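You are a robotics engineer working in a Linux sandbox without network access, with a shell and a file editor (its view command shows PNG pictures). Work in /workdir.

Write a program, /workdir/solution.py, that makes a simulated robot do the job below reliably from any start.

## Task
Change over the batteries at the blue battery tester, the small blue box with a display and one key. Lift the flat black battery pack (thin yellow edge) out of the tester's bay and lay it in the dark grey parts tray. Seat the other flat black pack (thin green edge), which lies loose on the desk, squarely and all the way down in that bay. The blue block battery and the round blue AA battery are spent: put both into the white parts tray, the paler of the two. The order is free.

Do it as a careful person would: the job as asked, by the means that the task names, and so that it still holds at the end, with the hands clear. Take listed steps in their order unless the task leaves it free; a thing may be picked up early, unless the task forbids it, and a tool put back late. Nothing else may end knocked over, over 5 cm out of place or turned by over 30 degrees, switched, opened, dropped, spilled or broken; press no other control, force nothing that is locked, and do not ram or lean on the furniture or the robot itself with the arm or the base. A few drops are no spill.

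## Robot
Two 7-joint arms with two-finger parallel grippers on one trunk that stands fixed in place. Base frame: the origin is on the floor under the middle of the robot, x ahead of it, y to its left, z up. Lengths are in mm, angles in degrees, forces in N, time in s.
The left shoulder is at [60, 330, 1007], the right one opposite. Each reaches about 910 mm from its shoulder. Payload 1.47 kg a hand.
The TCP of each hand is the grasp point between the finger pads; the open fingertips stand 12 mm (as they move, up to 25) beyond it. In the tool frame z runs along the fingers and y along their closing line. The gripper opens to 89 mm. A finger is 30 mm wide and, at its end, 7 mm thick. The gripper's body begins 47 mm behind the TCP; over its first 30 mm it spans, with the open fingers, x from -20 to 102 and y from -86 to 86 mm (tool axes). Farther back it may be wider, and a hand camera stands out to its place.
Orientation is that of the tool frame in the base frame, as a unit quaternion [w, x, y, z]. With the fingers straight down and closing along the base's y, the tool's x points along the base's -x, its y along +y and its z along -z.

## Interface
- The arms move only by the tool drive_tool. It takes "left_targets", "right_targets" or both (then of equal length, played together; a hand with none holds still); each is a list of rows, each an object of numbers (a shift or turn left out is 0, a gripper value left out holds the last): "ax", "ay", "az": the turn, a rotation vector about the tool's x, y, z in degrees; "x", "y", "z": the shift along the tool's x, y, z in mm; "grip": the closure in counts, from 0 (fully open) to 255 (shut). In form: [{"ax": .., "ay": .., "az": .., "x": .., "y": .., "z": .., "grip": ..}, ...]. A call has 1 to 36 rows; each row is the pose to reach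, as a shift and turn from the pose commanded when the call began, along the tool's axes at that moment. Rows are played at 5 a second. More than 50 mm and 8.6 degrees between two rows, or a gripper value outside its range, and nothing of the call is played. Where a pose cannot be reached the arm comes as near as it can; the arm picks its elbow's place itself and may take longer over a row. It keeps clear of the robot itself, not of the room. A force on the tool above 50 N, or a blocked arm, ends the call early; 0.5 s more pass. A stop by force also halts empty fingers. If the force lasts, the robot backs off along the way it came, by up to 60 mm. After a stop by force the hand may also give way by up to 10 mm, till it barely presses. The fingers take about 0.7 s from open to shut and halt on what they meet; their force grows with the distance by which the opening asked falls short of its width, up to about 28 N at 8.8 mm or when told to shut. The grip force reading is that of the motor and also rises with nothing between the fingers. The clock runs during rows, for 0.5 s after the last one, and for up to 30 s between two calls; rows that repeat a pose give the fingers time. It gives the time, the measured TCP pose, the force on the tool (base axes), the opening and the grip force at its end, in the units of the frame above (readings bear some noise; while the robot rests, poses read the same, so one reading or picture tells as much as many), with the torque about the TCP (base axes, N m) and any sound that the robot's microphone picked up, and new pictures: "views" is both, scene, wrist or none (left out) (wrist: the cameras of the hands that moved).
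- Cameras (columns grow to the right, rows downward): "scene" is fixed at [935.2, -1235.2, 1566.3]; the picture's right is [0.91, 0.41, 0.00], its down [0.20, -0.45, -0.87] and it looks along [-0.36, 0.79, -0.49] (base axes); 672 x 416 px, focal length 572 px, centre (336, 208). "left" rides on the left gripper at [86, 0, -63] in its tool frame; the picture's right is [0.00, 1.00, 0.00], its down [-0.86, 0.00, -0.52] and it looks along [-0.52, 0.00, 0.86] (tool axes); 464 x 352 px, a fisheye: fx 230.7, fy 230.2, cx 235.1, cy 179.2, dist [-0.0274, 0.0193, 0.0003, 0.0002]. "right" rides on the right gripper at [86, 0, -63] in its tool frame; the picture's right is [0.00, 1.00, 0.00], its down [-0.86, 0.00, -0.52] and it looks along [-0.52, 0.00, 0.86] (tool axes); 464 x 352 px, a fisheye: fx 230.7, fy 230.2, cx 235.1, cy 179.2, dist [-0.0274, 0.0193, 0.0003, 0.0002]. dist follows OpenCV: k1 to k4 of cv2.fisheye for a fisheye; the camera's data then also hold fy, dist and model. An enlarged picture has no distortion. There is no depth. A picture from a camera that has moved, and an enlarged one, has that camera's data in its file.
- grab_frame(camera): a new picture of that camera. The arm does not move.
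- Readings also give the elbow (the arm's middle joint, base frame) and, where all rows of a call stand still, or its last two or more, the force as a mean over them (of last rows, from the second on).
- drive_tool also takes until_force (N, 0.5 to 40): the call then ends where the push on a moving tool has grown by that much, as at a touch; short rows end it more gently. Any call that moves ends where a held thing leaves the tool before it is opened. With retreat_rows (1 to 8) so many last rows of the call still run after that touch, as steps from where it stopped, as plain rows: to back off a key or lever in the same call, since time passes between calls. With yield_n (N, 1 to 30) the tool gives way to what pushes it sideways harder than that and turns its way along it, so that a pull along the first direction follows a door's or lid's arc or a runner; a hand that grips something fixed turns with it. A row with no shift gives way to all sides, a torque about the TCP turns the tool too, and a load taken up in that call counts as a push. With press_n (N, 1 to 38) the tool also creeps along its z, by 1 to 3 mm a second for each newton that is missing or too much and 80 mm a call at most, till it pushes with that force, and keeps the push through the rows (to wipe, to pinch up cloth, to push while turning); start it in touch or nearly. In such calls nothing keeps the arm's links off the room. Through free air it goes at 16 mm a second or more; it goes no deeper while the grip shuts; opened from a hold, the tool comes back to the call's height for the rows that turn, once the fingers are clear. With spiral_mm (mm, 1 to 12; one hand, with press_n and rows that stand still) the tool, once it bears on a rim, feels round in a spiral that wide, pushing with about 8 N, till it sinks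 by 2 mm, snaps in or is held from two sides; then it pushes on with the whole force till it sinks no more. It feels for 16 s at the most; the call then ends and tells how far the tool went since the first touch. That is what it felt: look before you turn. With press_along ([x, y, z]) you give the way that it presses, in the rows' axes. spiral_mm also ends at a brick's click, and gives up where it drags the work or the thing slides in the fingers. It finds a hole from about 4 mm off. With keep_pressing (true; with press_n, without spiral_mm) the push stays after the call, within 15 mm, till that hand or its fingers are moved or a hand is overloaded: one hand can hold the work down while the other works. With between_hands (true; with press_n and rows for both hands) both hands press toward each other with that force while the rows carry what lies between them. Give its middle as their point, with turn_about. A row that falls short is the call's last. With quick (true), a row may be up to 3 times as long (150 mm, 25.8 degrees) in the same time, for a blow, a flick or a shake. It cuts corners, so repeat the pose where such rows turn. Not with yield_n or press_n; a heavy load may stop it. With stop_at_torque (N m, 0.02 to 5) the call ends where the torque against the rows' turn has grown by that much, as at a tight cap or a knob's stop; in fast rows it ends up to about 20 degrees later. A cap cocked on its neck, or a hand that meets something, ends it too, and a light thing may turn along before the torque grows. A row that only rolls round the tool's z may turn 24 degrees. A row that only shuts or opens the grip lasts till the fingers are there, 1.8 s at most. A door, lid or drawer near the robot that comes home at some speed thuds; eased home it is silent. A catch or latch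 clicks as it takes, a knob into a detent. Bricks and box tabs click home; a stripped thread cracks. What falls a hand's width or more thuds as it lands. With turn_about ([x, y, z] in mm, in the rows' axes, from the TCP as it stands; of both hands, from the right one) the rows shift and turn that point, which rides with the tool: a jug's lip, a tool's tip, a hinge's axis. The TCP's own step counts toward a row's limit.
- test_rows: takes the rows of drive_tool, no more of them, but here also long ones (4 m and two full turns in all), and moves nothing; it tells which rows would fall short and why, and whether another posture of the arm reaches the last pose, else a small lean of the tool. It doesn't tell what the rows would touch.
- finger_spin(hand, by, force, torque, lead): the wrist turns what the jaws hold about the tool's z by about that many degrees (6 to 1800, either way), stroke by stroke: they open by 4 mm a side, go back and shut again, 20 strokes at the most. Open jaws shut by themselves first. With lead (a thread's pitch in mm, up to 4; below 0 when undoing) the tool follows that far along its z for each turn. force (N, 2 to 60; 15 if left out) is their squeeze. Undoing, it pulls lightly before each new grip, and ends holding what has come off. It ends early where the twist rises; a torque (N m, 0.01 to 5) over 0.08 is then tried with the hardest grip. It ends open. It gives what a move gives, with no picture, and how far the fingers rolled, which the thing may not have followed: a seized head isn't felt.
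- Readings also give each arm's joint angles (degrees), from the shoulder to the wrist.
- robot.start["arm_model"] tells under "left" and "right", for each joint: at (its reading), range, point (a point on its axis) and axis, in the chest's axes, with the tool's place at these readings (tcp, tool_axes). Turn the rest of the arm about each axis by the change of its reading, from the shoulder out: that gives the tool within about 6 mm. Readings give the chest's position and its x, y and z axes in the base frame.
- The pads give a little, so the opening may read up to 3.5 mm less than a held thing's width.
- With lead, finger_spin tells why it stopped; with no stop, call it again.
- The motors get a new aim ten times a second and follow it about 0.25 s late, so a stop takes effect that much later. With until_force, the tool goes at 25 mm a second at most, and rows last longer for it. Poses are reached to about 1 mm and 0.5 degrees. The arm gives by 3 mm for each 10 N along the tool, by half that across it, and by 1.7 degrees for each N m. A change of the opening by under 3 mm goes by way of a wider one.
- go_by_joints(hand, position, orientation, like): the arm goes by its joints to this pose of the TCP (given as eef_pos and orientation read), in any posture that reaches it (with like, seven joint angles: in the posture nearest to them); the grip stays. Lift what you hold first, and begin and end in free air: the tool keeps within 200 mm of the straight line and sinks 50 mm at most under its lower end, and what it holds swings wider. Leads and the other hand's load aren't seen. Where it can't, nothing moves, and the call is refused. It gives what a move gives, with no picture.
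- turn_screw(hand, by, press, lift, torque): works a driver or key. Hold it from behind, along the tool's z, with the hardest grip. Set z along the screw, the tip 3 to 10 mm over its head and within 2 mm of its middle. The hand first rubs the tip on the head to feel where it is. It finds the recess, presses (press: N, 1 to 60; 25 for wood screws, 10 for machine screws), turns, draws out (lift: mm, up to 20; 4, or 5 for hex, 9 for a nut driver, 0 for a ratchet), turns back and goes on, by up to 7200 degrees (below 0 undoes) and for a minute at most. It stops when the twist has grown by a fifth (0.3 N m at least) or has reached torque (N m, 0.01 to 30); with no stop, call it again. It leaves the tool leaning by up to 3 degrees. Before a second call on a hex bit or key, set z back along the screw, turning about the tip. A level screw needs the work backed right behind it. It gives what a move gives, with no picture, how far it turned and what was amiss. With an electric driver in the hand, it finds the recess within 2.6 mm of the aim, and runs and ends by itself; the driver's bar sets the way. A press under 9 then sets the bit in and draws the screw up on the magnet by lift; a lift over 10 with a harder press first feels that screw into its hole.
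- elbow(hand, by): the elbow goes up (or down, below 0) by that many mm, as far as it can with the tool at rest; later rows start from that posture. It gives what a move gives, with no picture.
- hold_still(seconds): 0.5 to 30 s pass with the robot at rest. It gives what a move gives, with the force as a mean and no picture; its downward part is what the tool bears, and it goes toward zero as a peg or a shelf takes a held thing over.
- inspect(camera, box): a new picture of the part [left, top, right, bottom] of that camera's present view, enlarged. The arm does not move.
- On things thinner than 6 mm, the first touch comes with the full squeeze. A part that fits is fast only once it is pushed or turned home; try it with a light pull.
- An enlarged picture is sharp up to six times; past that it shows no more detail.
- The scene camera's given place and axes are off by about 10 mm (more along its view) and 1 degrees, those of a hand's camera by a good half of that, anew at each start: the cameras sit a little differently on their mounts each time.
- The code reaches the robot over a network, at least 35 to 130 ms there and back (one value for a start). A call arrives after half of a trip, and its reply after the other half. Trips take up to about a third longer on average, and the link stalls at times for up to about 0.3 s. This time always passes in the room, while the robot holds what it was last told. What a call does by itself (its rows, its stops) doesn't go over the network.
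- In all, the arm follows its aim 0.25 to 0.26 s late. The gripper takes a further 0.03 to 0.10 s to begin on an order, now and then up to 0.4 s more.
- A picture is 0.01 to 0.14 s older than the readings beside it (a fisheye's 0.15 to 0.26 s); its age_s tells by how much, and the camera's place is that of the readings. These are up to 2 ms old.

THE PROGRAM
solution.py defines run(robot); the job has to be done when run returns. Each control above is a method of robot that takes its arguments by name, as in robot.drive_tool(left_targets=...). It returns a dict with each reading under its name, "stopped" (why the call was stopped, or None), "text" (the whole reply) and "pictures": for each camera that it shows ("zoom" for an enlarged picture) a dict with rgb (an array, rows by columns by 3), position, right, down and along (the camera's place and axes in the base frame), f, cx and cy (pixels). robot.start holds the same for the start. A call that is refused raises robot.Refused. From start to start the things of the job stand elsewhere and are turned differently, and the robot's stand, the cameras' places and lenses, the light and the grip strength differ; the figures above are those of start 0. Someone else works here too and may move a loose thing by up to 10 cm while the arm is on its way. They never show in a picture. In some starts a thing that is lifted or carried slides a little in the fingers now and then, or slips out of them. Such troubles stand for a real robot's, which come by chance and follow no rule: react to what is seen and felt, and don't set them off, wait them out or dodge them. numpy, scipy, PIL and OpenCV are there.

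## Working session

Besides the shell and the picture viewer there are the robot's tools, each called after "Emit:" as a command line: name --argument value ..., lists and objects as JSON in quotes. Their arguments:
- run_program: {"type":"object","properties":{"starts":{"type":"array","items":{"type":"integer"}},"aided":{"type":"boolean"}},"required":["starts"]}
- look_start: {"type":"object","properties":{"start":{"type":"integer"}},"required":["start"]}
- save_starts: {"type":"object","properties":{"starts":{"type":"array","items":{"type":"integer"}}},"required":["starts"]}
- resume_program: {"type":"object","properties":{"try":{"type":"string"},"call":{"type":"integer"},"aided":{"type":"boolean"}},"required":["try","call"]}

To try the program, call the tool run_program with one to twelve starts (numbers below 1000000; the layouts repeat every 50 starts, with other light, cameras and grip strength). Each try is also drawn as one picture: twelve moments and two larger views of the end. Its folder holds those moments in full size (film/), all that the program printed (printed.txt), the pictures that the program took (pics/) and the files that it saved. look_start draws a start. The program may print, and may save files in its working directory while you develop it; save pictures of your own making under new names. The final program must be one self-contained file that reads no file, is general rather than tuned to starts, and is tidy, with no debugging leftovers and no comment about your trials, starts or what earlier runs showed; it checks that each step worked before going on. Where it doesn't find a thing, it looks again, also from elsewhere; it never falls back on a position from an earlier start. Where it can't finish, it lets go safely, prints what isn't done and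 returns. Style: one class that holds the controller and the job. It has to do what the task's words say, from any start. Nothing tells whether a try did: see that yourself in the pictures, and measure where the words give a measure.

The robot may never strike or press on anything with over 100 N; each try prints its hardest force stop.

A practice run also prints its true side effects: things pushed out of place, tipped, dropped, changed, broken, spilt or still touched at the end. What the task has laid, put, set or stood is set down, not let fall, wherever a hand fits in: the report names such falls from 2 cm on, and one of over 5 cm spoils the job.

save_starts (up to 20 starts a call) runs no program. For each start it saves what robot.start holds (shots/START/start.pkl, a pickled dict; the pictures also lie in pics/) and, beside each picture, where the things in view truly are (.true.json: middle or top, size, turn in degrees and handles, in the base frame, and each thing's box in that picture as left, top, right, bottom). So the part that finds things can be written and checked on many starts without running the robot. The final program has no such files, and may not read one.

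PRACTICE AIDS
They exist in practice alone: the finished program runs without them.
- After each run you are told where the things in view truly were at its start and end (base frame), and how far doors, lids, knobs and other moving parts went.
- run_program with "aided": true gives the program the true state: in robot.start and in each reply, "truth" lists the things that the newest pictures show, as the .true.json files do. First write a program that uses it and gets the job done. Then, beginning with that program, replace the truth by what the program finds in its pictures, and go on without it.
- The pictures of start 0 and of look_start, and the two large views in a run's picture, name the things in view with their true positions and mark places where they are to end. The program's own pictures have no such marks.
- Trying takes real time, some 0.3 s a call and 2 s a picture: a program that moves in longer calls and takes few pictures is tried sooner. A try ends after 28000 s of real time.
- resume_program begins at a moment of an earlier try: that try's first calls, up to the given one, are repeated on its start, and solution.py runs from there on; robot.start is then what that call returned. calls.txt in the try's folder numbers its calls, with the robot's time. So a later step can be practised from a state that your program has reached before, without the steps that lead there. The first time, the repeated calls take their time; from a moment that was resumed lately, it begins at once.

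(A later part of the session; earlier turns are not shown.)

Emit:
run_program --starts '[141,105,115,138,148,153,158,167]' --aided true

```text
start 141: the program ran to its end; ended at 332 s after 268 calls; force stops 0; side effects: none; picture: runs/013_start141/film.png
truly, at the start (base frame, mm): yellow-edged battery pack middle [732.0, -150.0, 767.0], turned -90.0 degrees; grey parts tray top [548.0, -164.0, 751.0], turned -8.0 degrees; green-edged battery pack middle [450.0, -258.0, 753.0], turned 117.0 degrees; battery tester bay top [732.0, -150.0, 764.0], turned -90.0 degrees; block battery middle [616.0, 150.0, 759.0], turned -90.0 degrees; white parts tray top [458.0, 12.0, 751.0], turned -179.0 degrees; aa battery middle [635.0, -43.0, 757.0], turned -17.0 degrees; parts tray middle [548.0, -164.0, 758.0], turned -8.0 degrees; parts tray middle [458.0, 12.0, 758.0], turned -179.0 degrees; red circuit board middle [715.0, -370.0, 753.0], turned -90.0 degrees; test key middle [695.0, -174.0, 768.0], slid to -0.0 (shut 0.0, open 2.0); antistatic brush middle [698.0, -474.0, 758.0], turned -82.0 degrees; battery tester middle [720.0, -150.0, 759.0], turned -90.0 degrees
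truly, at the end (base frame, mm): yellow-edged battery pack middle [548.0, -166.0, 755.0], turned -8.0 degrees; grey parts tray top [548.0, -164.0, 751.0], turned -8.0 degrees; green-edged battery pack middle [733.0, -152.0, 767.0], turned -89.0 degrees; battery tester bay top [732.0, -151.0, 764.0], turned -89.0 degrees; block battery middle [477.0, 22.0, 760.0], turned -178.0 degrees; white parts tray top [458.0, 12.0, 751.0], turned -179.0 degrees; aa battery middle [429.0, 12.0, 759.0], turned 90.0 degrees; antistatic brush middle [698.0, -474.0, 758.0], turned -82.0 degrees; cordless soldering iron middle [728.0, 617.0, 762.0], turned -90.0 degrees
truly, parts that move: test key slides from 0 (shut) to 2 (open) mm: -0 at the start, -0 to -0 on the way, -0 at the end; tweezer leg turns from 0 (shut) to 4 (open) degrees: -0 at the start, -0 to -0 on the way, -0 at the end; swivel cap turns from 0 (shut) to 360 (open) degrees: -0 at the start, -0 to -0 on the way, -0 at the end; thumb stick turns from 0 (shut) to 20 (open) degrees: 0 at the start, 0 to 0 on the way, 0 at the end; ribbon cable turns from 0 (shut) to 50 (open) degrees: 0.1 at the start, 0.1 to 0.1 on the way, 0.1 at the end; ribbon loop turns from 0 (shut) to 50 (open) degrees: -0 at the start, -0 to -0 on the way, -0 at the end; thumb stick turns from 0 (shut) to 20 (open) degrees: 0 at the start, 0 to 0 on the way, 0 at the end; flex contact pad turns from 0 (shut) to 50 (open) degrees: 2.1 at the start, 2.1 to 2.1 on the way, 2.1 at the end
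Done: all four batteries are seen in their places.

start 105: the program ran to its end; ended at 368 s after 293 calls; force stops 0; side effects: none; picture: runs/013_start105/film.png
truly, at the start (base frame, mm): yellow-edged battery pack middle [832.0, -100.0, 767.0], turned -90.0 degrees; grey parts tray top [630.0, -342.0, 751.0], turned 79.0 degrees; green-edged battery pack middle [576.0, -31.0, 753.0], turned 178.0 degrees; battery tester bay top [832.0, -100.0, 764.0], turned -90.0 degrees; block battery middle [716.0, 200.0, 759.0], turned -90.0 degrees; white parts tray top [666.0, 302.0, 751.0], turned 116.0 degrees; aa battery middle [712.0, 20.0, 757.0], turned -140.0 degrees; parts tray middle [630.0, -342.0, 758.0], turned 79.0 degrees; test key middle [795.0, -124.0, 768.0], slid to -0.0 (shut 0.0, open 2.0); red circuit board middle [815.0, -320.0, 753.0], turned -90.0 degrees; battery tester middle [820.0, -100.0, 759.0], turned -90.0 degrees; antistatic brush middle [798.0, -424.0, 758.0], turned -82.0 degrees; parts tray middle [666.0, 302.0, 758.0], turned 116.0 degrees; pair of tweezers middle [832.0, 51.0, 755.0], turned -134.0 degrees; tweezer leg middle [828.0, 38.0, 755.0], turned to -0.0 degrees (shut 0.0, open 4.0)
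truly, at the end (base frame, mm): yellow-edged battery pack middle [635.0, -339.0, 755.0], turned -115.0 degrees; grey parts tray top [630.0, -342.0, 751.0], turned 79.0 degrees; green-edged battery pack middle [833.0, -98.0, 767.0], turned -90.0 degrees; battery tester bay top [834.0, -97.0, 764.0], turned -90.0 degrees; block battery middle [673.0, 283.0, 760.0], turned -64.0 degrees; white parts tray top [666.0, 302.0, 751.0], turned 116.0 degrees; aa battery middle [653.0, 327.0, 759.0], turned -154.0 degrees; parts tray middle [630.0, -342.0, 758.0], turned 79.0 degrees; parts tray middle [666.0, 302.0, 758.0], turned 116.0 degrees
truly, parts that move: test key slides from 0 (shut) to 2 (open) mm: -0 at the start, -0 to -0 on the way, -0 at the end; tweezer leg turns from 0 (shut) to 4 (open) degrees: -0 at the start, -0 to -0 on the way, -0 at the end; swivel cap turns from 0 (shut) to 360 (open) degrees: -0 at the start, -0 to -0 on the way, -0 at the end; heat key slides from 0 (shut) to 2 (open) mm: -0 at the start, -0 to -0 on the way, -0 at the end; thumb stick turns from 0 (shut) to 20 (open) degrees: 0 at the start, 0 to 0 on the way, 0 at the end; ribbon cable turns from 0 (shut) to 50 (open) degrees: 0.1 at the start, 0.1 to 0.1 on the way, 0.1 at the end; ribbon loop turns from 0 (shut) to 50 (open) degrees: -0 at the start, -0 to -0 on the way, -0 at the end; flex contact pad turns from 0 (shut) to 50 (open) degrees: 2.1 at the start, 2.1 to 2.1 on the way, 2.1 at the end
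block battery: the fingers have missed it
block battery: stopped in row 8 (left hand): the held thing left the tool; the commanded pose is now the measured one
yellow pack: stopped in row 11 (right hand): the held thing left the tool; the commanded pose is now the measured one
yellow pack: stopped in row 11 (right hand): the held thing left the tool; the commanded pose is now the measured one
Done: all four batteries are seen in their places.

start 115: the program ran to its end; ended at 356 s after 269 calls; force stops 0; side effects: none; picture: runs/013_start115/film.png
truly, at the start (base frame, mm): yellow-edged battery pack middle [832.0, -100.0, 767.0], turned -90.0 degrees; grey parts tray top [549.0, -192.0, 751.0], turned -95.0 degrees; green-edged battery pack middle [553.0, 90.0, 753.0], turned 47.0 degrees; battery tester bay top [832.0, -100.0, 764.0], turned -90.0 degrees; block battery middle [716.0, 200.0, 759.0], turned -90.0 degrees; white parts tray top [570.0, 301.0, 751.0], turned 100.0 degrees; aa battery middle [759.0, 17.0, 757.0], turned -78.0 degrees; parts tray middle [570.0, 301.0, 758.0], turned 100.0 degrees; parts tray middle [549.0, -192.0, 758.0], turned -95.0 degrees; thumb stick middle [826.0, 226.0, 781.0], turned to 0.0 degrees (shut 0.0, open 20.0); opened gamepad middle [866.0, 232.0, 764.0], turned -90.0 degrees; thumb stick middle [887.0, 258.0, 784.0], turned to 0.0 degrees (shut 0.0, open 20.0); ribbon loop middle [871.0, 194.0, 776.0], turned to -0.0 degrees (shut 0.0, open 50.0)
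truly, at the end (base frame, mm): yellow-edged battery pack middle [548.0, -190.0, 755.0], turned 72.0 degrees; grey parts tray top [549.0, -192.0, 751.0], turned -95.0 degrees; green-edged battery pack middle [832.0, -98.0, 767.0], turned -90.0 degrees; battery tester bay top [833.0, -98.0, 764.0], turned -90.0 degrees; block battery middle [571.0, 283.0, 760.0], turned -80.0 degrees; white parts tray top [570.0, 301.0, 751.0], turned 100.0 degrees; aa battery middle [567.0, 324.0, 759.0], turned -148.0 degrees; parts tray middle [570.0, 301.0, 758.0], turned 100.0 degrees
truly, parts that move: thumb stick turns from 0 (shut) to 20 (open) degrees: 0 at the start, 0 to 0 on the way, 0 at the end; thumb stick turns from 0 (shut) to 20 (open) degrees: 0 at the start, 0 to 0 on the way, 0 at the end; ribbon loop turns from 0 (shut) to 50 (open) degrees: -0 at the start, -0 to -0 on the way, -0 at the end; test key slides from 0 (shut) to 2 (open) mm: -0 at the start, -0 to -0 on the way, -0 at the end; tweezer leg turns from 0 (shut) to 4 (open) degrees: -0 at the start, -0 to -0 on the way, -0 at the end; swivel cap turns from 0 (shut) to 360 (open) degrees: -0 at the start, -0 to -0 on the way, -0 at the end; flex contact pad turns from 0 (shut) to 50 (open) degrees: 2.1 at the start, 2.1 to 2.1 on the way, 2.1 at the end; flex tail turns from 0 (shut) to 50 (open) degrees: -0 at the start, -0 to -0 on the way, -0 at the end
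Done: all four batteries are seen in their places.

start 138: the program ran to its end; ended at 374 s after 289 calls; force stops 0; side effects: none; picture: runs/013_start138/film.png
truly, at the start (base frame, mm): yellow-edged battery pack middle [832.0, -50.0, 767.0], turned -90.0 degrees; grey parts tray top [665.0, -329.0, 751.0], turned 89.0 degrees; green-edged battery pack middle [725.0, 37.0, 753.0], turned 112.0 degrees; battery tester bay top [832.0, -50.0, 764.0], turned -90.0 degrees; block battery middle [716.0, 250.0, 759.0], turned -90.0 degrees; white parts tray top [604.0, 410.0, 751.0], turned 39.0 degrees; aa battery middle [729.0, 126.0, 757.0], turned -132.0 degrees; parts tray middle [665.0, -329.0, 758.0], turned 89.0 degrees; parts tray middle [604.0, 410.0, 758.0], turned 39.0 degrees; test key middle [795.0, -74.0, 768.0], slid to -0.0 (shut 0.0, open 2.0)
truly, at the end (base frame, mm): yellow-edged battery pack middle [663.0, -330.0, 755.0], turned -90.0 degrees; grey parts tray top [665.0, -329.0, 751.0], turned 89.0 degrees; green-edged battery pack middle [833.0, -50.0, 767.0], turned -90.0 degrees; battery tester bay top [833.0, -50.0, 764.0], turned -90.0 degrees; block battery middle [617.0, 423.0, 760.0], turned -141.0 degrees; white parts tray top [604.0, 410.0, 751.0], turned 39.0 degrees; aa battery middle [584.0, 393.0, 759.0], turned 128.0 degrees; parts tray middle [604.0, 410.0, 758.0], turned 39.0 degrees; parts tray middle [665.0, -329.0, 758.0], turned 89.0 degrees
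truly, parts that move: test key slides from 0 (shut) to 2 (open) mm: -0 at the start, -0 to -0 on the way, -0 at the end; tweezer leg turns from 0 (shut) to 4 (open) degrees: -0 at the start, -0 to -0 on the way, -0 at the end; swivel cap turns from 0 (shut) to 360 (open) degrees: -0 at the start, -0 to -0 on the way, -0 at the end; top pedestal drawer slides from 0 (shut) to 455 (open) mm: 0 at the start, 0 to 0 on the way, 0 at the end; thumb stick turns from 0 (shut) to 20 (open) degrees: 0 at the start, 0 to 0 on the way, 0 at the end; flex contact pad turns from 0 (shut) to 50 (open) degrees: 2.1 at the start, 2.1 to 2.1 on the way, 2.1 at the end; thumb stick turns from 0 (shut) to 20 (open) degrees: 0 at the start, 0 to 0 on the way, 0 at the end; thumb stick turns from 0 (shut) to 20 (open) degrees: 0 at the start, 0 to 0 on the way, 0 at the end
Done: all four batteries are seen in their places.

start 148: the program ran to its end; ended at 364 s after 285 calls; force stops 0; side effects: none; picture: runs/013_start148/film.png
truly, at the start (base frame, mm): yellow-edged battery pack middle [832.0, -150.0, 767.0], turned -90.0 degrees; grey parts tray top [639.0, -90.0, 751.0], turned -79.0 degrees; green-edged battery pack middle [554.0, -364.0, 753.0], turned -138.0 degrees; battery tester bay top [832.0, -150.0, 764.0], turned -90.0 degrees; block battery middle [716.0, 150.0, 759.0], turned -90.0 degrees; white parts tray top [569.0, 39.0, 751.0], turned -162.0 degrees; aa battery middle [732.0, -84.0, 757.0], turned 133.0 degrees; parts tray middle [569.0, 39.0, 758.0], turned -162.0 degrees; parts tray middle [639.0, -90.0, 758.0], turned -79.0 degrees
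truly, at the end (base frame, mm): yellow-edged battery pack middle [639.0, -89.0, 755.0], turned -67.0 degrees; grey parts tray top [639.0, -90.0, 751.0], turned -79.0 degrees; green-edged battery pack middle [833.0, -153.0, 767.0], turned -90.0 degrees; battery tester bay top [833.0, -152.0, 764.0], turned -90.0 degrees; block battery middle [586.0, 46.0, 760.0], turned -163.0 degrees; white parts tray top [569.0, 39.0, 751.0], turned -162.0 degrees; aa battery middle [543.0, 31.0, 759.0], turned -73.0 degrees
truly, parts that move: test key slides from 0 (shut) to 2 (open) mm: -0 at the start, -0 to -0 on the way, -0 at the end; tweezer leg turns from 0 (shut) to 4 (open) degrees: -0 at the start, -0 to -0 on the way, -0 at the end; swivel cap turns from 0 (shut) to 360 (open) degrees: -0 at the start, -0 to -0 on the way, -0 at the end; thumb stick turns from 0 (shut) to 20 (open) degrees: 0 at the start, 0 to 0 on the way, 0 at the end; thumb stick turns from 0 (shut) to 20 (open) degrees: 0 at the start, 0 to 0 on the way, 0 at the end; ribbon cable turns from 0 (shut) to 50 (open) degrees: 0.1 at the start, 0.1 to 0.1 on the way, 0.1 at the end; ribbon loop turns from 0 (shut) to 50 (open) degrees: -0 at the start, -0 to -0 on the way, -0 at the end; thumb stick turns from 0 (shut) to 20 (open) degrees: 0 at the start, 0 to 0 on the way, 0 at the end
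Done: all four batteries are seen in their places.

start 153: the program ran to its end; ended at 305 s after 245 calls; force stops 0; side effects: none; picture: runs/013_start153/film.png
truly, at the start (base frame, mm): yellow-edged battery pack middle [782.0, -100.0, 767.0], turned -90.0 degrees; grey parts tray top [513.0, -361.0, 751.0], turned -91.0 degrees; green-edged battery pack middle [630.0, -20.0, 753.0], turned -18.0 degrees; battery tester bay top [782.0, -100.0, 764.0], turned -90.0 degrees; block battery middle [666.0, 200.0, 759.0], turned -90.0 degrees; white parts tray top [528.0, 206.0, 751.0], turned 0.0 degrees; aa battery middle [654.0, 68.0, 757.0], turned 169.0 degrees; parts tray middle [513.0, -361.0, 758.0], turned -91.0 degrees; parts tray middle [528.0, 206.0, 758.0], turned 0.0 degrees; red circuit board middle [765.0, -320.0, 753.0], turned -90.0 degrees; test key middle [745.0, -124.0, 768.0], slid to -0.0 (shut 0.0, open 2.0); antistatic brush middle [748.0, -424.0, 758.0], turned -82.0 degrees; battery tester middle [770.0, -100.0, 759.0], turned -90.0 degrees; thumb stick middle [776.0, 226.0, 781.0], turned to 0.0 degrees (shut 0.0, open 20.0); heat key middle [837.0, -534.0, 770.0], slid to -0.0 (shut 0.0, open 2.0)
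truly, at the end (base frame, mm): yellow-edged battery pack middle [514.0, -362.0, 755.0], turned 112.0 degrees; grey parts tray top [513.0, -361.0, 751.0], turned -91.0 degrees; green-edged battery pack middle [782.0, -100.0, 767.0], turned -90.0 degrees; battery tester bay top [782.0, -100.0, 764.0], turned -90.0 degrees; block battery middle [547.0, 208.0, 760.0], turned -180.0 degrees; white parts tray top [528.0, 206.0, 751.0], turned 0.0 degrees; aa battery middle [501.0, 204.0, 759.0], turned 90.0 degrees; parts tray middle [513.0, -361.0, 758.0], turned -91.0 degrees; parts tray middle [528.0, 206.0, 758.0], turned 0.0 degrees
truly, parts that move: test key slides from 0 (shut) to 2 (open) mm: -0 at the start, -0 to -0 on the way, -0 at the end; thumb stick turns from 0 (shut) to 20 (open) degrees: 0 at the start, 0 to 0 on the way, 0 at the end; heat key slides from 0 (shut) to 2 (open) mm: -0 at the start, -0 to -0 on the way, -0 at the end; tweezer leg turns from 0 (shut) to 4 (open) degrees: -0 at the start, -0 to -0 on the way, -0 at the end; swivel cap turns from 0 (shut) to 360 (open) degrees: -0 at the start, -0 to -0 on the way, -0 at the end; thumb stick turns from 0 (shut) to 20 (open) degrees: 0 at the start, 0 to 0 on the way, 0 at the end; ribbon loop turns from 0 (shut) to 50 (open) degrees: -0 at the start, -0 to -0 on the way, -0 at the end; flex contact pad turns from 0 (shut) to 50 (open) degrees: 2.1 at the start, 2.1 to 2.1 on the way, 2.1 at the end
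block battery: it is no longer where it was
Done: all four batteries are seen in their places.

start 158: the program ran to its end; ended at 364 s after 276 calls; force stops 0; side effects: none; picture: runs/013_start158/film.png
truly, at the start (base frame, mm): yellow-edged battery pack middle [782.0, -50.0, 767.0], turned -90.0 degrees; grey parts tray top [558.0, -237.0, 751.0], turned 83.0 degrees; green-edged battery pack middle [582.0, -65.0, 753.0], turned 23.0 degrees; battery tester bay top [782.0, -50.0, 764.0], turned -90.0 degrees; block battery middle [666.0, 250.0, 759.0], turned -90.0 degrees; white parts tray top [501.0, 218.0, 751.0], turned 12.0 degrees; aa battery middle [693.0, -21.0, 757.0], turned 106.0 degrees; parts tray middle [558.0, -237.0, 758.0], turned 83.0 degrees; parts tray middle [501.0, 218.0, 758.0], turned 12.0 degrees; red circuit board middle [765.0, -270.0, 753.0], turned -90.0 degrees; test key middle [745.0, -74.0, 768.0], slid to -0.0 (shut 0.0, open 2.0); antistatic brush middle [748.0, -374.0, 758.0], turned -82.0 degrees; battery tester middle [770.0, -50.0, 759.0], turned -90.0 degrees; thumb stick middle [776.0, 276.0, 781.0], turned to 0.0 degrees (shut 0.0, open 20.0); pair of tweezers middle [782.0, 101.0, 755.0], turned -134.0 degrees; tweezer leg middle [778.0, 88.0, 755.0], turned to -0.0 degrees (shut 0.0, open 4.0)
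truly, at the end (base frame, mm): yellow-edged battery pack middle [560.0, -237.0, 755.0], turned -109.0 degrees; grey parts tray top [558.0, -237.0, 751.0], turned 83.0 degrees; green-edged battery pack middle [782.0, -50.0, 767.0], turned -90.0 degrees; battery tester bay top [782.0, -50.0, 764.0], turned -90.0 degrees; block battery middle [518.0, 221.0, 760.0], turned -168.0 degrees; white parts tray top [501.0, 218.0, 751.0], turned 12.0 degrees; aa battery middle [483.0, 214.0, 759.0], turned 101.0 degrees; parts tray middle [501.0, 218.0, 758.0], turned 12.0 degrees; parts tray middle [558.0, -237.0, 758.0], turned 83.0 degrees
truly, parts that move: test key slides from 0 (shut) to 2 (open) mm: -0 at the start, -0 to -0 on the way, -0 at the end; thumb stick turns from 0 (shut) to 20 (open) degrees: 0 at the start, 0 to 0 on the way, 0 at the end; tweezer leg turns from 0 (shut) to 4 (open) degrees: -0 at the start, -0 to -0 on the way, -0 at the end; swivel cap turns from 0 (shut) to 360 (open) degrees: -0 at the start, -0 to -0 on the way, -0 at the end; top pedestal drawer slides from 0 (shut) to 455 (open) mm: 0 at the start, 0 to 0 on the way, 0 at the end; ribbon cable turns from 0 (shut) to 50 (open) degrees: 0.1 at the start, 0.1 to 0.1 on the way, 0.1 at the end; ribbon loop turns from 0 (shut) to 50 (open) degrees: -0 at the start, -0 to -0 on the way, -0 at the end; flex contact pad turns from 0 (shut) to 50 (open) degrees: 2.1 at the start, 2.1 to 2.1 on the way, 2.1 at the end
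yellow pack: stopped in row 7 (left hand): the held thing left the tool; the commanded pose is now the measured one
green pack: stopped in row 8 (right hand): the held thing left the tool; the commanded pose is now the measured one
Done: all four batteries are seen in their places.

start 167: the program ran to its end; ended at 420 s after 302 calls; force stops 0; side effects: none; picture: runs/013_start167/film.png
truly, at the start (base frame, mm): yellow-edged battery pack middle [732.0, -150.0, 767.0], turned -90.0 degrees; grey parts tray top [524.0, -163.0, 751.0], turned -9.0 degrees; green-edged battery pack middle [433.0, 17.0, 753.0], turned 117.0 degrees; battery tester bay top [732.0, -150.0, 764.0], turned -90.0 degrees; block battery middle [616.0, 150.0, 759.0], turned -90.0 degrees; white parts tray top [563.0, 315.0, 751.0], turned 32.0 degrees; aa battery middle [628.0, -39.0, 757.0], turned 69.0 degrees; parts tray middle [524.0, -163.0, 758.0], turned -9.0 degrees; parts tray middle [563.0, 315.0, 758.0], turned 32.0 degrees; test key middle [695.0, -174.0, 768.0], slid to -0.0 (shut 0.0, open 2.0); battery tester middle [720.0, -150.0, 759.0], turned -90.0 degrees; thumb stick middle [726.0, 176.0, 781.0], turned to 0.0 degrees (shut 0.0, open 20.0); ribbon cable middle [754.0, 154.0, 773.0], turned to 0.1 degrees (shut 0.0, open 50.0)
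truly, at the end (base frame, mm): yellow-edged battery pack middle [525.0, -163.0, 755.0], turned -9.0 degrees; grey parts tray top [524.0, -163.0, 751.0], turned -9.0 degrees; green-edged battery pack middle [732.0, -150.0, 767.0], turned -90.0 degrees; battery tester bay top [732.0, -150.0, 764.0], turned -90.0 degrees; block battery middle [578.0, 329.0, 760.0], turned -148.0 degrees; white parts tray top [563.0, 315.0, 751.0], turned 32.0 degrees; aa battery middle [549.0, 307.0, 759.0], turned 122.0 degrees; parts tray middle [563.0, 315.0, 758.0], turned 32.0 degrees; antistatic brush middle [698.0, -474.0, 758.0], turned -82.0 degrees; cordless soldering iron middle [728.0, 617.0, 762.0], turned -90.0 degrees
truly, parts that move: test key slides from 0 (shut) to 2 (open) mm: -0 at the start, -0 to -0 on the way, -0 at the end; thumb stick turns from 0 (shut) to 20 (open) degrees: 0 at the start, 0 to 0 on the way, 0 at the end; ribbon cable turns from 0 (shut) to 50 (open) degrees: 0.1 at the start, 0.1 to 0.1 on the way, 0.1 at the end; tweezer leg turns from 0 (shut) to 4 (open) degrees: -0 at the start, -0 to -0 on the way, -0 at the end; swivel cap turns from 0 (shut) to 360 (open) degrees: -0 at the start, -0 to -0 on the way, -0 at the end; flex contact pad turns from 0 (shut) to 50 (open) degrees: 2.1 at the start, 2.1 to 2.1 on the way, 2.1 at the end; thumb stick turns from 0 (shut) to 20 (open) degrees: 0 at the start, 0 to 0 on the way, 0 at the end; ribbon loop turns from 0 (shut) to 50 (open) degrees: -0 at the start, -0 to -0 on the way, -0 at the end
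Done: all four batteries are seen in their places.
```

```bash
cd /workdir; awk '$1>=64 && $1<=135' runs/013_start105/log.txt | grep -v -E "find |tray" | cut -c1-190; for r in runs/013_*; do echo == $r; grep -E "fit_mount|see_held|pick (green|yellow) pack w|SOUND|REFUSED" $r/log.txt | sed -e 's/ true.*//' -e 's/ q \[.*//' | cut -c1-130; done
```

```text
 64   86.4     locate #20 r tester 20 [819.2 -99.5 768.3] yaw -0.1 tilt 0.0 true [820.0, -100.0, 759.0] yaw -90.0 tilt 0 z [750.0, 768.0] 
 64   86.4 bring_home block battery
 68   93.0     locate #21 l block battery 15 [717.5 200.4 767.8] yaw 2.0 tilt 0.0 true [716.0, 200.0, 759.0] yaw -90.0 tilt 90 z [750.0, 767.0] 
 72   96.5     locate #23 l block battery 15 [718.2 199.8 767.8] yaw 0.2 tilt 0.0 true [716.0, 200.0, 759.0] yaw -90.0 tilt 90 z [750.0, 767.0] 
 73   96.5     locate #24 l block battery 20 [718.1 199.8 767.8] yaw 0.1 tilt 0.0 true [716.0, 200.0, 759.0] yaw -90.0 tilt 90 z [750.0, 767.0] 
 73   96.5   is_home block battery False 
 73   96.5   transfer block battery
 73   96.5     plan left turn 0 lean 0 -> [672.5 288.3 768.8] yaw 27.3 tilt 0.0 
 77  101.0     locate #25 l block battery 15 [718.5 199.7 767.8] yaw -0.2 tilt 0.0 true [716.0, 200.0, 759.0] yaw -90.0 tilt 90 z [750.0, 767.0] 
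 77  101.0     pick block battery
 79  107.0       lower 41.1 touched False F [0.3, 0.0, 0.4] z 777.0 
 81  110.0       -> pick raised RuntimeError('the fingers have missed it')
 81  110.0     -> transfer raised RuntimeError('the fingers have missed it')
 81  110.0   recover
 88  118.9     locate #26 l block battery 15 NO 
 92  121.6     locate #28 l block battery 15 NO 
 92  121.6     locate #28 l block battery 120 [738.7 143.9 767.8] yaw 10.8 tilt 0.0 true [736.0, 143.0, 759.0] yaw -80.0 tilt 90 z [750.0, 767.0] 
 95  124.0     locate #29 l block battery 20 [738.3 143.5 767.8] yaw 10.3 tilt 0.0 true [736.0, 143.0, 759.0] yaw -80.0 tilt 90 z [750.0, 767.0] 
 95  124.0   is_home block battery False 
 95  124.0   transfer block battery
 95  124.0     plan left turn 0 lean 6 -> [674.4 285.6 768.8] yaw 26.0 tilt 0.0 
 99  129.6     locate #30 l block battery 15 [738.7 143.5 767.8] yaw 10.2 tilt 0.0 true [736.0, 143.0, 759.0] yaw -80.0 tilt 90 z [750.0, 767.0] 
 99  129.6     pick block battery
101  135.6       lower 41.8 touched False F [0.2, 0.2, -0.3] z 778.1 
103  138.3     pick block battery w 26.5 top 767.8 depth 13.9 F [0.1, 0.6, -0.7] q [17.2 55.3 -1.7 65.9 -1.7 53.6 27.6] 
104  140.8     STOP stopped in row 8 (left hand): the held thing left the tool; the commanded pose is now the measured one
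104  140.8     -> transfer raised RuntimeError('stopped in row 8 (left hand): the held thing left the tool; the commanded pose is now the measured one')
104  140.8   recover
114  151.6     locate #33 l block battery 15 [745.7 137.7 767.8] yaw 15.5 tilt 0.0 true [744.0, 137.0, 759.0] yaw -74.0 tilt 90 z [750.0, 767.0] 
115  151.6     locate #34 l block battery 20 [745.4 137.4 767.8] yaw 15.3 tilt 0.0 true [744.0, 137.0, 759.0] yaw -74.0 tilt 90 z [750.0, 767.0] 
115  151.6   is_home block battery False 
115  151.6   transfer block battery
115  151.6     plan left turn 0 lean 6 -> [674.3 284.4 768.8] yaw 26.2 tilt 0.0 
119  155.9     locate #35 l block battery 15 [745.9 137.3 767.8] yaw 16.0 tilt 0.0 true [744.0, 137.0, 759.0] yaw -74.0 tilt 90 z [750.0, 767.0] 
119  155.9     pick block battery
121  161.2       lower 40.8 touched False F [0.7, 0.3, -0.3] z 779.2 
123  163.9     pick block battery w 26.5 top 767.8 depth 14.8 F [-0.1, 0.6, 0.8] q [17.8 58.1 -2.  61.2 -1.9 55.7 33.1] 
125  168.4     carry w 26.5 q [10.  34.6 -5.7 97.1  0.1 43.2 31.5] 
128  173.5     lower 34.6 touched True F [0.0, 0.3, 0.4] z 780.7 held [674.6 284.2 769.2] yaw 26.3 tilt 0.2 
135  181.7     locate #37 l block battery 15 [674.9 284.3 767.8] yaw 25.5 tilt 0.0 true [673.0, 283.0, 760.0] yaw -64.0 tilt 90 z [751.0, 769.0] 
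== runs/013_start105
 22   30.5 fit_mount [ -3.6  -2.1 -11.8] [-0.   0.1  0.1] desk 750.50 
 47   64.0 fit_mount [-0.7  5.   8.3] [ 0.5  0.3 -1. ] desk 750.05 
190  248.3     pick yellow pack w 52.5 top 771.4 depth 2.5 F [-0.6, -1.1, 2.1]
213  280.8     pick yellow pack w 52.5 top 757.5 depth 3.2 F [0.1, 1.2, 0.5]
240  314.3     pick green pack w 52.9 top 757.3 depth 4.0 F [0.7, -0.5, 0.9]
244  321.3       see_held_pack rel [1.31, 0.21, 16.33] [0.38, 0.24, -0.32]
247  324.2       see_held_pack rel [0.13, 0.33, 6.2] [-0.02, -0.14, -0.29]
250  327.9       see_held_pack rel [-0.07, -0.69, 0.69] [0.02, -0.28, -0.33]
== runs/013_start115
 22   32.4 fit_mount [-4.8  2.2  5.1] [-0.3  0.7  0.1] desk 750.42 
 47   64.3 fit_mount [ 0.8 -0.4 -6.6] [0.1 0.6 0.2] desk 749.72 
152  211.7     pick yellow pack w 52.2 top 770.9 depth 2.4 F [-0.7, -0.3, 1.4]
207  287.6     pick green pack w 52.6 top 757.1 depth 3.5 F [0.5, -0.4, 0.0]
211  295.9       see_held_pack rel [1.62, 0.92, 18.34] [0.05, 0.04, 0.15]
214  298.9       see_held_pack rel [-0.86, -0.03, 7.57] [0.02, 0.11, 0.19]
217  301.8       see_held_pack rel [-0.07, -0.81, 7.4] [0.05, -0.01, 0.18]
220  304.6       see_held_pack rel [0.91, -0.12, 6.42] [0.07, 0.02, 0.13]
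223  307.3       see_held_pack rel [0.11, -0.5, 6.43] [0.02, 0.0, 0.13]
226  311.1       see_held_pack rel [-0.64, 0.45, 0.69] [0.08, -0.06, 0.15]
== runs/013_start138
 22   30.8 fit_mount [-4.5 -2.4 -0.8] [-0.3  0.1 -0.2] desk 749.99 
 47   64.4 fit_mount [-5.9 -1.9 -0.7] [-0.5  0.2 -0.4] desk 749.52 
151  197.8     pick yellow pack w 52.4 top 770.8 depth 2.2 F [0.0, -0.5, 2.0]
174  232.3     pick yellow pack w 53.3 top 756.7 depth 3.4 F [-0.1, 0.6, -0.5]
209  276.5     pick green pack w 34.5 top 757.3 depth 4.2 F [-0.3, 0.4, -0.5]
233  317.0     pick green pack w 52.7 top 756.8 depth 3.8 F [0.4, -0.1, 2.5]
237  322.5       see_held_pack rel [-0.63, -0.17, 17.36] [-0.21, 0.24, -0.27]
240  325.4       see_held_pack rel [-0.7, -0.08, 6.79] [0.15, -0.07, -0.26]
243  328.1       see_held_pack rel [-0.5, -0.08, 6.73] [0.16, -0.15, -0.25]
246  332.1       see_held_pack rel [-0.49, 0.11, 0.9] [0.03, -0.17, -0.14]
== runs/013_start141
 22   30.5 fit_mount [  1.2  -0.2 -12.6] [ 0.5  0.  -0.2] desk 750.22 
 47   62.4 fit_mount [ 3.7 -5.  -5.2] [ 0.3  0.2 -0.2] desk 750.09 
153  193.5     pick yellow pack w 52.5 top 770.8 depth 2.0 F [-1.0, 0.1, 2.8]
189  241.4     pick green pack w 52.2 top 757.2 depth 2.9 F [-0.4, 0.2, -0.1]
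214  280.6     pick green pack w 52.6 top 757.2 depth 3.1 F [0.1, 0.0, 0.3]
218  288.4       see_held_pack rel [-1.4, -0.36, 16.93] [0.1, 0.23, -0.21]
221  291.3       see_held_pack rel [-0.51, 0.11, 7.42] [0.13, 0.18, -0.27]
224  293.9       see_held_pack rel [-0.21, -0.32, 7.26] [-0.36, -0.15, 0.24]
227  297.9       see_held_pack rel [-0.07, -0.23, 0.33] [-0.33, -0.15, 0.27]
== runs/013_start148
 22   30.9 fit_mount [ 6.7 -1.5 -1.3] [-0.   0.4 -0.2] desk 750.08 
 47   62.3 fit_mount [ 0.9 -3.5 -0.2] [ 0.1 -0.2  0.4] desk 750.40 
151  197.0     pick yellow pack w 52.5 top 771.3 depth 2.5 F [0.6, 0.0, 2.2]
174  230.1     pick yellow pack w 53.0 top 757.3 depth 4.7 F [0.1, 0.1, 0.8]
208  274.0     pick green pack w 53.0 top 757.3 depth 3.9 F [0.8, -0.7, 0.2]
231  309.4     pick green pack w 53.0 top 757.1 depth 4.3 F [0.3, 0.4, 0.1]
235  316.7       see_held_pack rel [-1.1, -3.13, 18.19] [-0.46, -0.21, -0.26]
238  319.6       see_held_pack rel [0.75, -0.79, 7.23] [0.14, -0.1, -0.27]
241  322.3       see_held_pack rel [0.06, -0.62, 7.88] [0.08, -0.12, -0.26]
244  326.4       see_held_pack rel [0.13, -0.32, 1.3] [0.03, -0.17, -0.21]
== runs/013_start153
 22   30.9 fit_mount [ 2.5 -3.5  2.2] [-0.1  0.1 -0.2] desk 750.50 
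 47   62.2 fit_mount [7.4 1.3 6.8] [-0.2  0.6  0.1] desk 750.06 
163  207.4     pick yellow pack w 52.2 top 770.9 depth 2.5 F [-0.5, -0.5, 3.5]
194  251.4     pick green pack w 52.7 top 757.0 depth 3.4 F [0.4, 0.0, -0.2]
198  257.8       see_held_pack rel [2.48, 0.51, 17.43] [-0.07, -0.08, 0.14]
201  260.7       see_held_pack rel [0.67, 0.59, 6.87] [-0.07, -0.11, 0.11]
204  263.5       see_held_pack rel [-0.23, 0.1, 7.15] [-0.05, -0.13, 0.1]
207  267.4       see_held_pack rel [-0.06, -0.32, 0.8] [-0.06, -0.11, 0.03]
== runs/013_start158
 22   33.2 fit_mount [ 0.1 -3.  -9.1] [ 0.5  0.4 -0.4] desk 751.08 
 47   66.5 fit_mount [-6.6 -0.1  6.2] [ 0.8  0.  -0.4] desk 749.89 
149  205.9     pick yellow pack w 52.5 top 770.4 depth 2.1 F [0.2, 0.9, 2.2]
173  238.9     pick yellow pack w 52.4 top 776.8 depth 3.2 F [0.3, -0.2, 0.6]
204  278.2     pick green pack w 52.7 top 757.3 depth 3.9 F [-1.0, 0.4, -1.0]
224  307.2     pick green pack w 52.1 top 757.6 depth 3.1 F [-0.5, -0.7, 0.3]
228  314.9       see_held_pack rel [0.32, -1.02, 17.99] [0.33, 0.06, 0.03]
231  317.9       see_held_pack rel [0.18, 0.02, 7.14] [-0.1, 0.12, 0.13]
234  322.4       see_held_pack rel [0.1, 0.24, -0.1] [-0.07, 0.02, 0.14]
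== runs/013_start167
 22   31.9 fit_mount [-2.7 -0.5 -6.8] [-0.2  0.  -0.1] desk 750.38 
 47   66.2 fit_mount [-0.5  0.7  2.3] [-0.6 -0.5 -0.4] desk 749.50 
152  217.1     pick yellow pack w 52.4 top 771.2 depth 2.8 F [-0.2, 0.0, 2.0]
230  326.6     pick green pack w 52.8 top 756.5 depth 3.7 F [-0.1, -0.2, 0.2]
254  366.4     pick green pack w 52.9 top 756.8 depth 4.2 F [-0.2, 0.2, 0.3]
258  374.9       see_held_pack rel [-0.35, 1.37, 17.37] [-0.03, 0.22, 0.5]
261  377.9       see_held_pack rel [-0.1, 0.51, 6.14] [0.03, 0.15, 0.12]
264  382.1       see_held_pack rel [-0.08, 0.45, 1.22] [0.07, 0.18, 0.07]
```

```bash
cd /workdir && awk '$1>=140 && $1<=190' runs/013_start158/log.txt | grep -v -E "find |tray" | cut -c1-190;  awk '$1>=140 && $1<=232' runs/013_start167/log.txt | grep -v -E "find |tester 15" | cut -c1-190
```

```text
140  192.3     locate #43 l tester 15 [770.3 -49.9 767.1] yaw -0.4 tilt 0.0 true [770.0, -50.0, 759.0] yaw -90.0 tilt 0 z [750.0, 768.0] 
140  192.3     locate #43 l yellow pack 15 [782.3 -50.  770.2] yaw -0.5 tilt 0.0 true [782.0, -50.0, 767.0] yaw -90.0 tilt 0 z [764.0, 771.0] 
141  192.3     locate #44 l yellow pack 20 [782.1 -50.1 770.2] yaw -0.4 tilt 0.0 true [782.0, -50.0, 767.0] yaw -90.0 tilt 0 z [764.0, 771.0] 
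141  192.3   is_home yellow pack False 
141  192.3   transfer yellow pack
141  192.3     plan left turn 0 lean 33 -> [ 558.2 -236.9  758.5] yaw 4.8 tilt 0.0 
145  197.5     locate #45 l yellow pack 15 [781.7 -50.1 770.4] yaw -0.4 tilt 0.0 true [782.0, -50.0, 767.0] yaw -90.0 tilt 0 z [764.0, 771.0] 
145  197.5     pick yellow pack
147  203.1       lower 42.7 touched True F [-0.2, 0.0, 1.0] z 793.6 
149  205.9     pick yellow pack w 52.5 top 770.4 depth 2.1 F [0.2, 0.9, 2.2] q [ 37.3  69.8 -14.4  48.8  -8.6  34.4  41.1] 
151  209.5     STOP stopped in row 7 (left hand): the held thing left the tool; the commanded pose is now the measured one
151  209.5     -> transfer raised RuntimeError('stopped in row 7 (left hand): the held thing left the tool; the commanded pose is now the measured one')
151  209.5   recover
161  220.4     locate #48 l green pack 15 [582.8 -65.2 757.4] yaw 112.5 tilt 0.0 true [582.0, -65.0, 753.0] yaw 23.0 tilt 0 z [750.0, 757.0] 
161  220.4     locate #48 l yellow pack 15 NO 
161  220.4     locate #48 l yellow pack 120 [742.6 -82.5 775.7] yaw 1.3 tilt 5.4 true [743.0, -82.0, 773.0] yaw -88.0 tilt 5 z [766.0, 779.0] 
164  223.7     locate #49 l yellow pack 20 [742.5 -82.6 775.3] yaw 1.2 tilt 5.4 true [743.0, -82.0, 773.0] yaw -88.0 tilt 5 z [766.0, 779.0] 
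164  223.7   is_home yellow pack False 
164  223.7   transfer yellow pack
164  223.7     plan right turn 0 lean 3 -> [ 558.5 -236.9  758.5] yaw -19.3 tilt 0.0 
169  230.6     locate #50 r yellow pack 15 [741.5 -83.4 776.8] yaw 1.3 tilt 5.3 true [743.0, -82.0, 773.0] yaw -88.0 tilt 5 z [766.0, 779.0] 
169  230.6     pick yellow pack
171  236.1       lower 41.5 touched False F [-0.4, -0.9, 0.1] z 793.4 
173  238.9     pick yellow pack w 52.4 top 776.8 depth 3.2 F [0.3, -0.2, 0.6] q [17.5 60.2  2.3 54.5  2.1 59.9 16.3] 
175  243.1     carry w 52.4 q [ 16.6  18.1  -5.8 122.6   0.9  37.1  29.7] 
178  248.0     lower 36.2 touched True F [-0.6, 0.1, 0.9] z 779.2 held [ 558.7 -237.3  759.5] yaw -19.2 tilt 0.3 
185  256.4     locate #52 r yellow pack 15 [ 559.  -237.9  759.8] yaw -19.4 tilt 0.0 true [560.0, -237.0, 755.0] yaw -109.0 tilt 0 z [751.0, 758.0] 
187  256.4     locate #54 r yellow pack 15 [ 558.9 -238.   759.4] yaw -19.6 tilt 0.0 true [560.0, -237.0, 755.0] yaw -109.0 tilt 0 z [751.0, 758.0] 
188  256.4     locate #55 r yellow pack 20 [ 558.7 -238.2  759.3] yaw -19.5 tilt 0.0 true [560.0, -237.0, 755.0] yaw -109.0 tilt 0 z [751.0, 758.0] 
188  256.4   is_home yellow pack True 
188  256.4 bring_home green pack
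142  198.3     locate #43 l yellow pack 15 [ 731.5 -150.   769.9] yaw -0.1 tilt 0.0 true [732.0, -150.0, 767.0] yaw -90.0 tilt 0 z [764.0, 771.0] 
143  198.3     locate #44 l yellow pack 20 [ 731.2 -150.1  770.3] yaw -0.1 tilt 0.0 true [732.0, -150.0, 767.0] yaw -90.0 tilt 0 z [764.0, 771.0] 
143  198.3   is_home yellow pack False 
143  198.3   transfer yellow pack
143  198.3     plan right turn 0 lean 3 -> [ 523.5 -162.8  757.9] yaw 81.6 tilt 0.0 
148  208.2     locate #45 r yellow pack 15 [ 732.7 -149.3  771.2] yaw -0.1 tilt 0.0 true [732.0, -150.0, 767.0] yaw -90.0 tilt 0 z [764.0, 771.0] 
148  208.2     pick yellow pack
150  214.2       lower 42.3 touched True F [-0.5, -0.1, 0.2] z 789.5 
152  217.1     pick yellow pack w 52.4 top 771.2 depth 2.8 F [-0.2, 0.0, 2.0] q [15.  55.   0.4 64.1 -1.4 58.  16.2] 
154  221.9     carry w 52.4 q [ -1.8  18.3  21.  124.2  -5.9  37.3 -58.5] 
156  223.3     locate #46 r grey tray 12 [ 524.7 -162.3  765.9] yaw 171.8 tilt 0.0 true [524.0, -163.0, 751.0] yaw -9.0 tilt None z None 
157  227.0     lower 34.0 touched True F [0.3, 0.3, -0.1] z 778.9 held [ 524.1 -162.7  758.8] yaw 81.5 tilt 0.1 
164  236.2     locate #47 r yellow pack 15 [ 525.4 -162.1  759.2] yaw 81.3 tilt 0.0 true [525.0, -163.0, 755.0] yaw -9.0 tilt 0 z [751.0, 758.0] 
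164  236.2     locate #47 r grey tray 15 [ 524.9 -162.1  765.9] yaw 171.4 tilt 0.0 true [524.0, -163.0, 751.0] yaw -9.0 tilt None z None 
165  236.2     locate #48 r grey tray 20 [ 524.6 -162.2  765.9] yaw 171.2 tilt 0.0 true [524.0, -163.0, 751.0] yaw -9.0 tilt None z None 
166  236.2     locate #49 r grey tray 15 [ 524.8 -162.2  765.9] yaw 171.0 tilt 0.0 true [524.0, -163.0, 751.0] yaw -9.0 tilt None z None 
166  236.2     locate #49 r yellow pack 15 [ 525.1 -162.4  757.9] yaw 81.3 tilt 0.0 true [525.0, -163.0, 755.0] yaw -9.0 tilt 0 z [751.0, 758.0] 
167  236.2     locate #50 r yellow pack 20 [ 525.2 -162.5  758.7] yaw 81.2 tilt 0.0 true [525.0, -163.0, 755.0] yaw -9.0 tilt 0 z [751.0, 758.0] 
167  236.2   is_home yellow pack True 
167  236.2 bring_home green pack
171  240.3     locate #52 r tester 20 [ 720.3 -149.4  768.1] yaw -0.2 tilt 0.0 true [720.0, -150.0, 759.0] yaw -90.0 tilt 0 z [750.0, 768.0] 
175  247.5     locate #53 l green pack 15 NO 
175  247.5     locate #53 l green pack 120 NO 
178  252.6     locate #54 l green pack 15 NO 
178  252.6     locate #54 l green pack 120 [ 524.7 -162.7  757. ] yaw 81.2 tilt 0.0 true [433.0, 17.0, 753.0] yaw 117.0 tilt 0 z [750.0, 757.0] 
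181  255.9     locate #55 l green pack 20 NO 
184  261.1     locate #56 l green pack 15 NO 
184  261.1     locate #56 l green pack 120 NO 
198  281.1     locate #60 l green pack 15 NO 
198  281.1     locate #60 l green pack 120 [ 524.7 -162.7  757.4] yaw 81.3 tilt 0.0 true [433.0, 17.0, 753.0] yaw 117.0 tilt 0 z [750.0, 757.0] 
201  284.4     locate #61 l green pack 20 NO 
218  306.9     locate #66 l green pack 15 [434.3  17.9 756.9] yaw 26.0 tilt 0.0 true [433.0, 17.0, 753.0] yaw 117.0 tilt 0 z [750.0, 757.0] 
219  306.9     locate #67 l green pack 20 [432.1  17.3 756.6] yaw -153.0 tilt 0.0 true [433.0, 17.0, 753.0] yaw 117.0 tilt 0 z [750.0, 757.0] 
219  306.9   is_home green pack False [4.7s]
219  306.9   transfer green pack
219  306.9     plan None 
219  306.9     detour green pack
222  310.0       plan right turn 180 lean 0 -> [456.1   8.6 756.9] yaw -140.0 tilt 0.0 
222  310.0       plan None 
222  310.0       plan right turn 180 lean 0 -> [456.1  28.6 756.9] yaw -140.0 tilt 0.0 
222  310.0       plan None 
222  310.0       plan right turn 180 lean 0 -> [456.1 -11.4 756.9] yaw -140.0 tilt 0.0 
222  310.0       plan None 
222  310.0       plan right turn 180 lean 0 -> [456.1  48.6 756.9] yaw -140.0 tilt 0.0 
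222  310.0       plan None 
222  310.0       plan right turn 180 lean 0 -> [476.1   8.6 756.9] yaw -140.0 tilt 0.0 
222  310.0       plan None 
222  310.0       plan right turn 180 lean 0 -> [476.1  28.6 756.9] yaw -140.0 tilt 0.0 
222  310.0       plan None 
222  310.0       plan right turn 180 lean 0 -> [476.1 -11.4 756.9] yaw -140.0 tilt 0.0 
222  310.0       plan None 
222  310.0       plan right turn 180 lean 0 -> [476.1  48.6 756.9] yaw -140.0 tilt 0.0 
222  310.0       plan None 
222  310.0       plan right turn 180 lean 0 -> [456.1 -31.4 756.9] yaw -140.0 tilt 0.0 
222  310.0       plan None 
222  310.0       plan right turn 180 lean 0 -> [456.1  68.6 756.9] yaw -140.0 tilt 0.0 
222  310.0       plan None 
222  310.0       plan right turn 180 lean 0 -> [496.1   8.6 756.9] yaw -140.0 tilt 0.0 
222  310.0       plan None 
222  310.0       plan right turn 180 lean 0 -> [496.1  28.6 756.9] yaw -140.0 tilt 0.0 
222  310.0       plan None 
222  310.0       plan right turn 180 lean 0 -> [476.1 -31.4 756.9] yaw -140.0 tilt 0.0 
222  310.0       plan None 
222  310.0       plan right turn 180 lean 0 -> [476.1  68.6 756.9] yaw -140.0 tilt 0.0 
222  310.0       plan None 
222  310.0       plan right turn 180 lean 0 -> [496.1 -11.4 756.9] yaw -140.0 tilt 0.0 
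222  310.0       plan None 
222  310.0       plan right turn 180 lean 0 -> [496.1  48.6 756.9] yaw -140.0 tilt 0.0 
222  310.0       plan None 
222  310.0       plan left turn 180 lean 0 -> [456.1 -51.4 756.9] yaw 140.0 tilt 0.0 
222  310.0       plan right turn 0 lean 3 -> [ 732.3 -149.4  771.1] yaw -0.2 tilt 0.0 
222  310.0     detour left turn 180 lean 0 -> [456.1 -51.4 756.9] yaw 140.0 tilt 0.0 [2.4s]
226  318.0     locate #69 l green pack 15 [432.2  17.  756.5] yaw -153.0 tilt 0.0 true [433.0, 17.0, 753.0] yaw 117.0 tilt 0 z [750.0, 757.0] 
226  318.0     pick green pack
228  323.7       lower 42.8 touched False F [0.3, 0.1, -0.9] z 772.0 
230  326.6     pick green pack w 52.8 top 756.5 depth 3.7 F [-0.1, -0.2, 0.2] q [ 40.4  21.   -0.2 124.8  -0.4  34.1  67.4] 
232  331.7     carry w 52.8 q [ 33.6  27.2  11.5 108.9  -8.1  44.3   9.8] 
```

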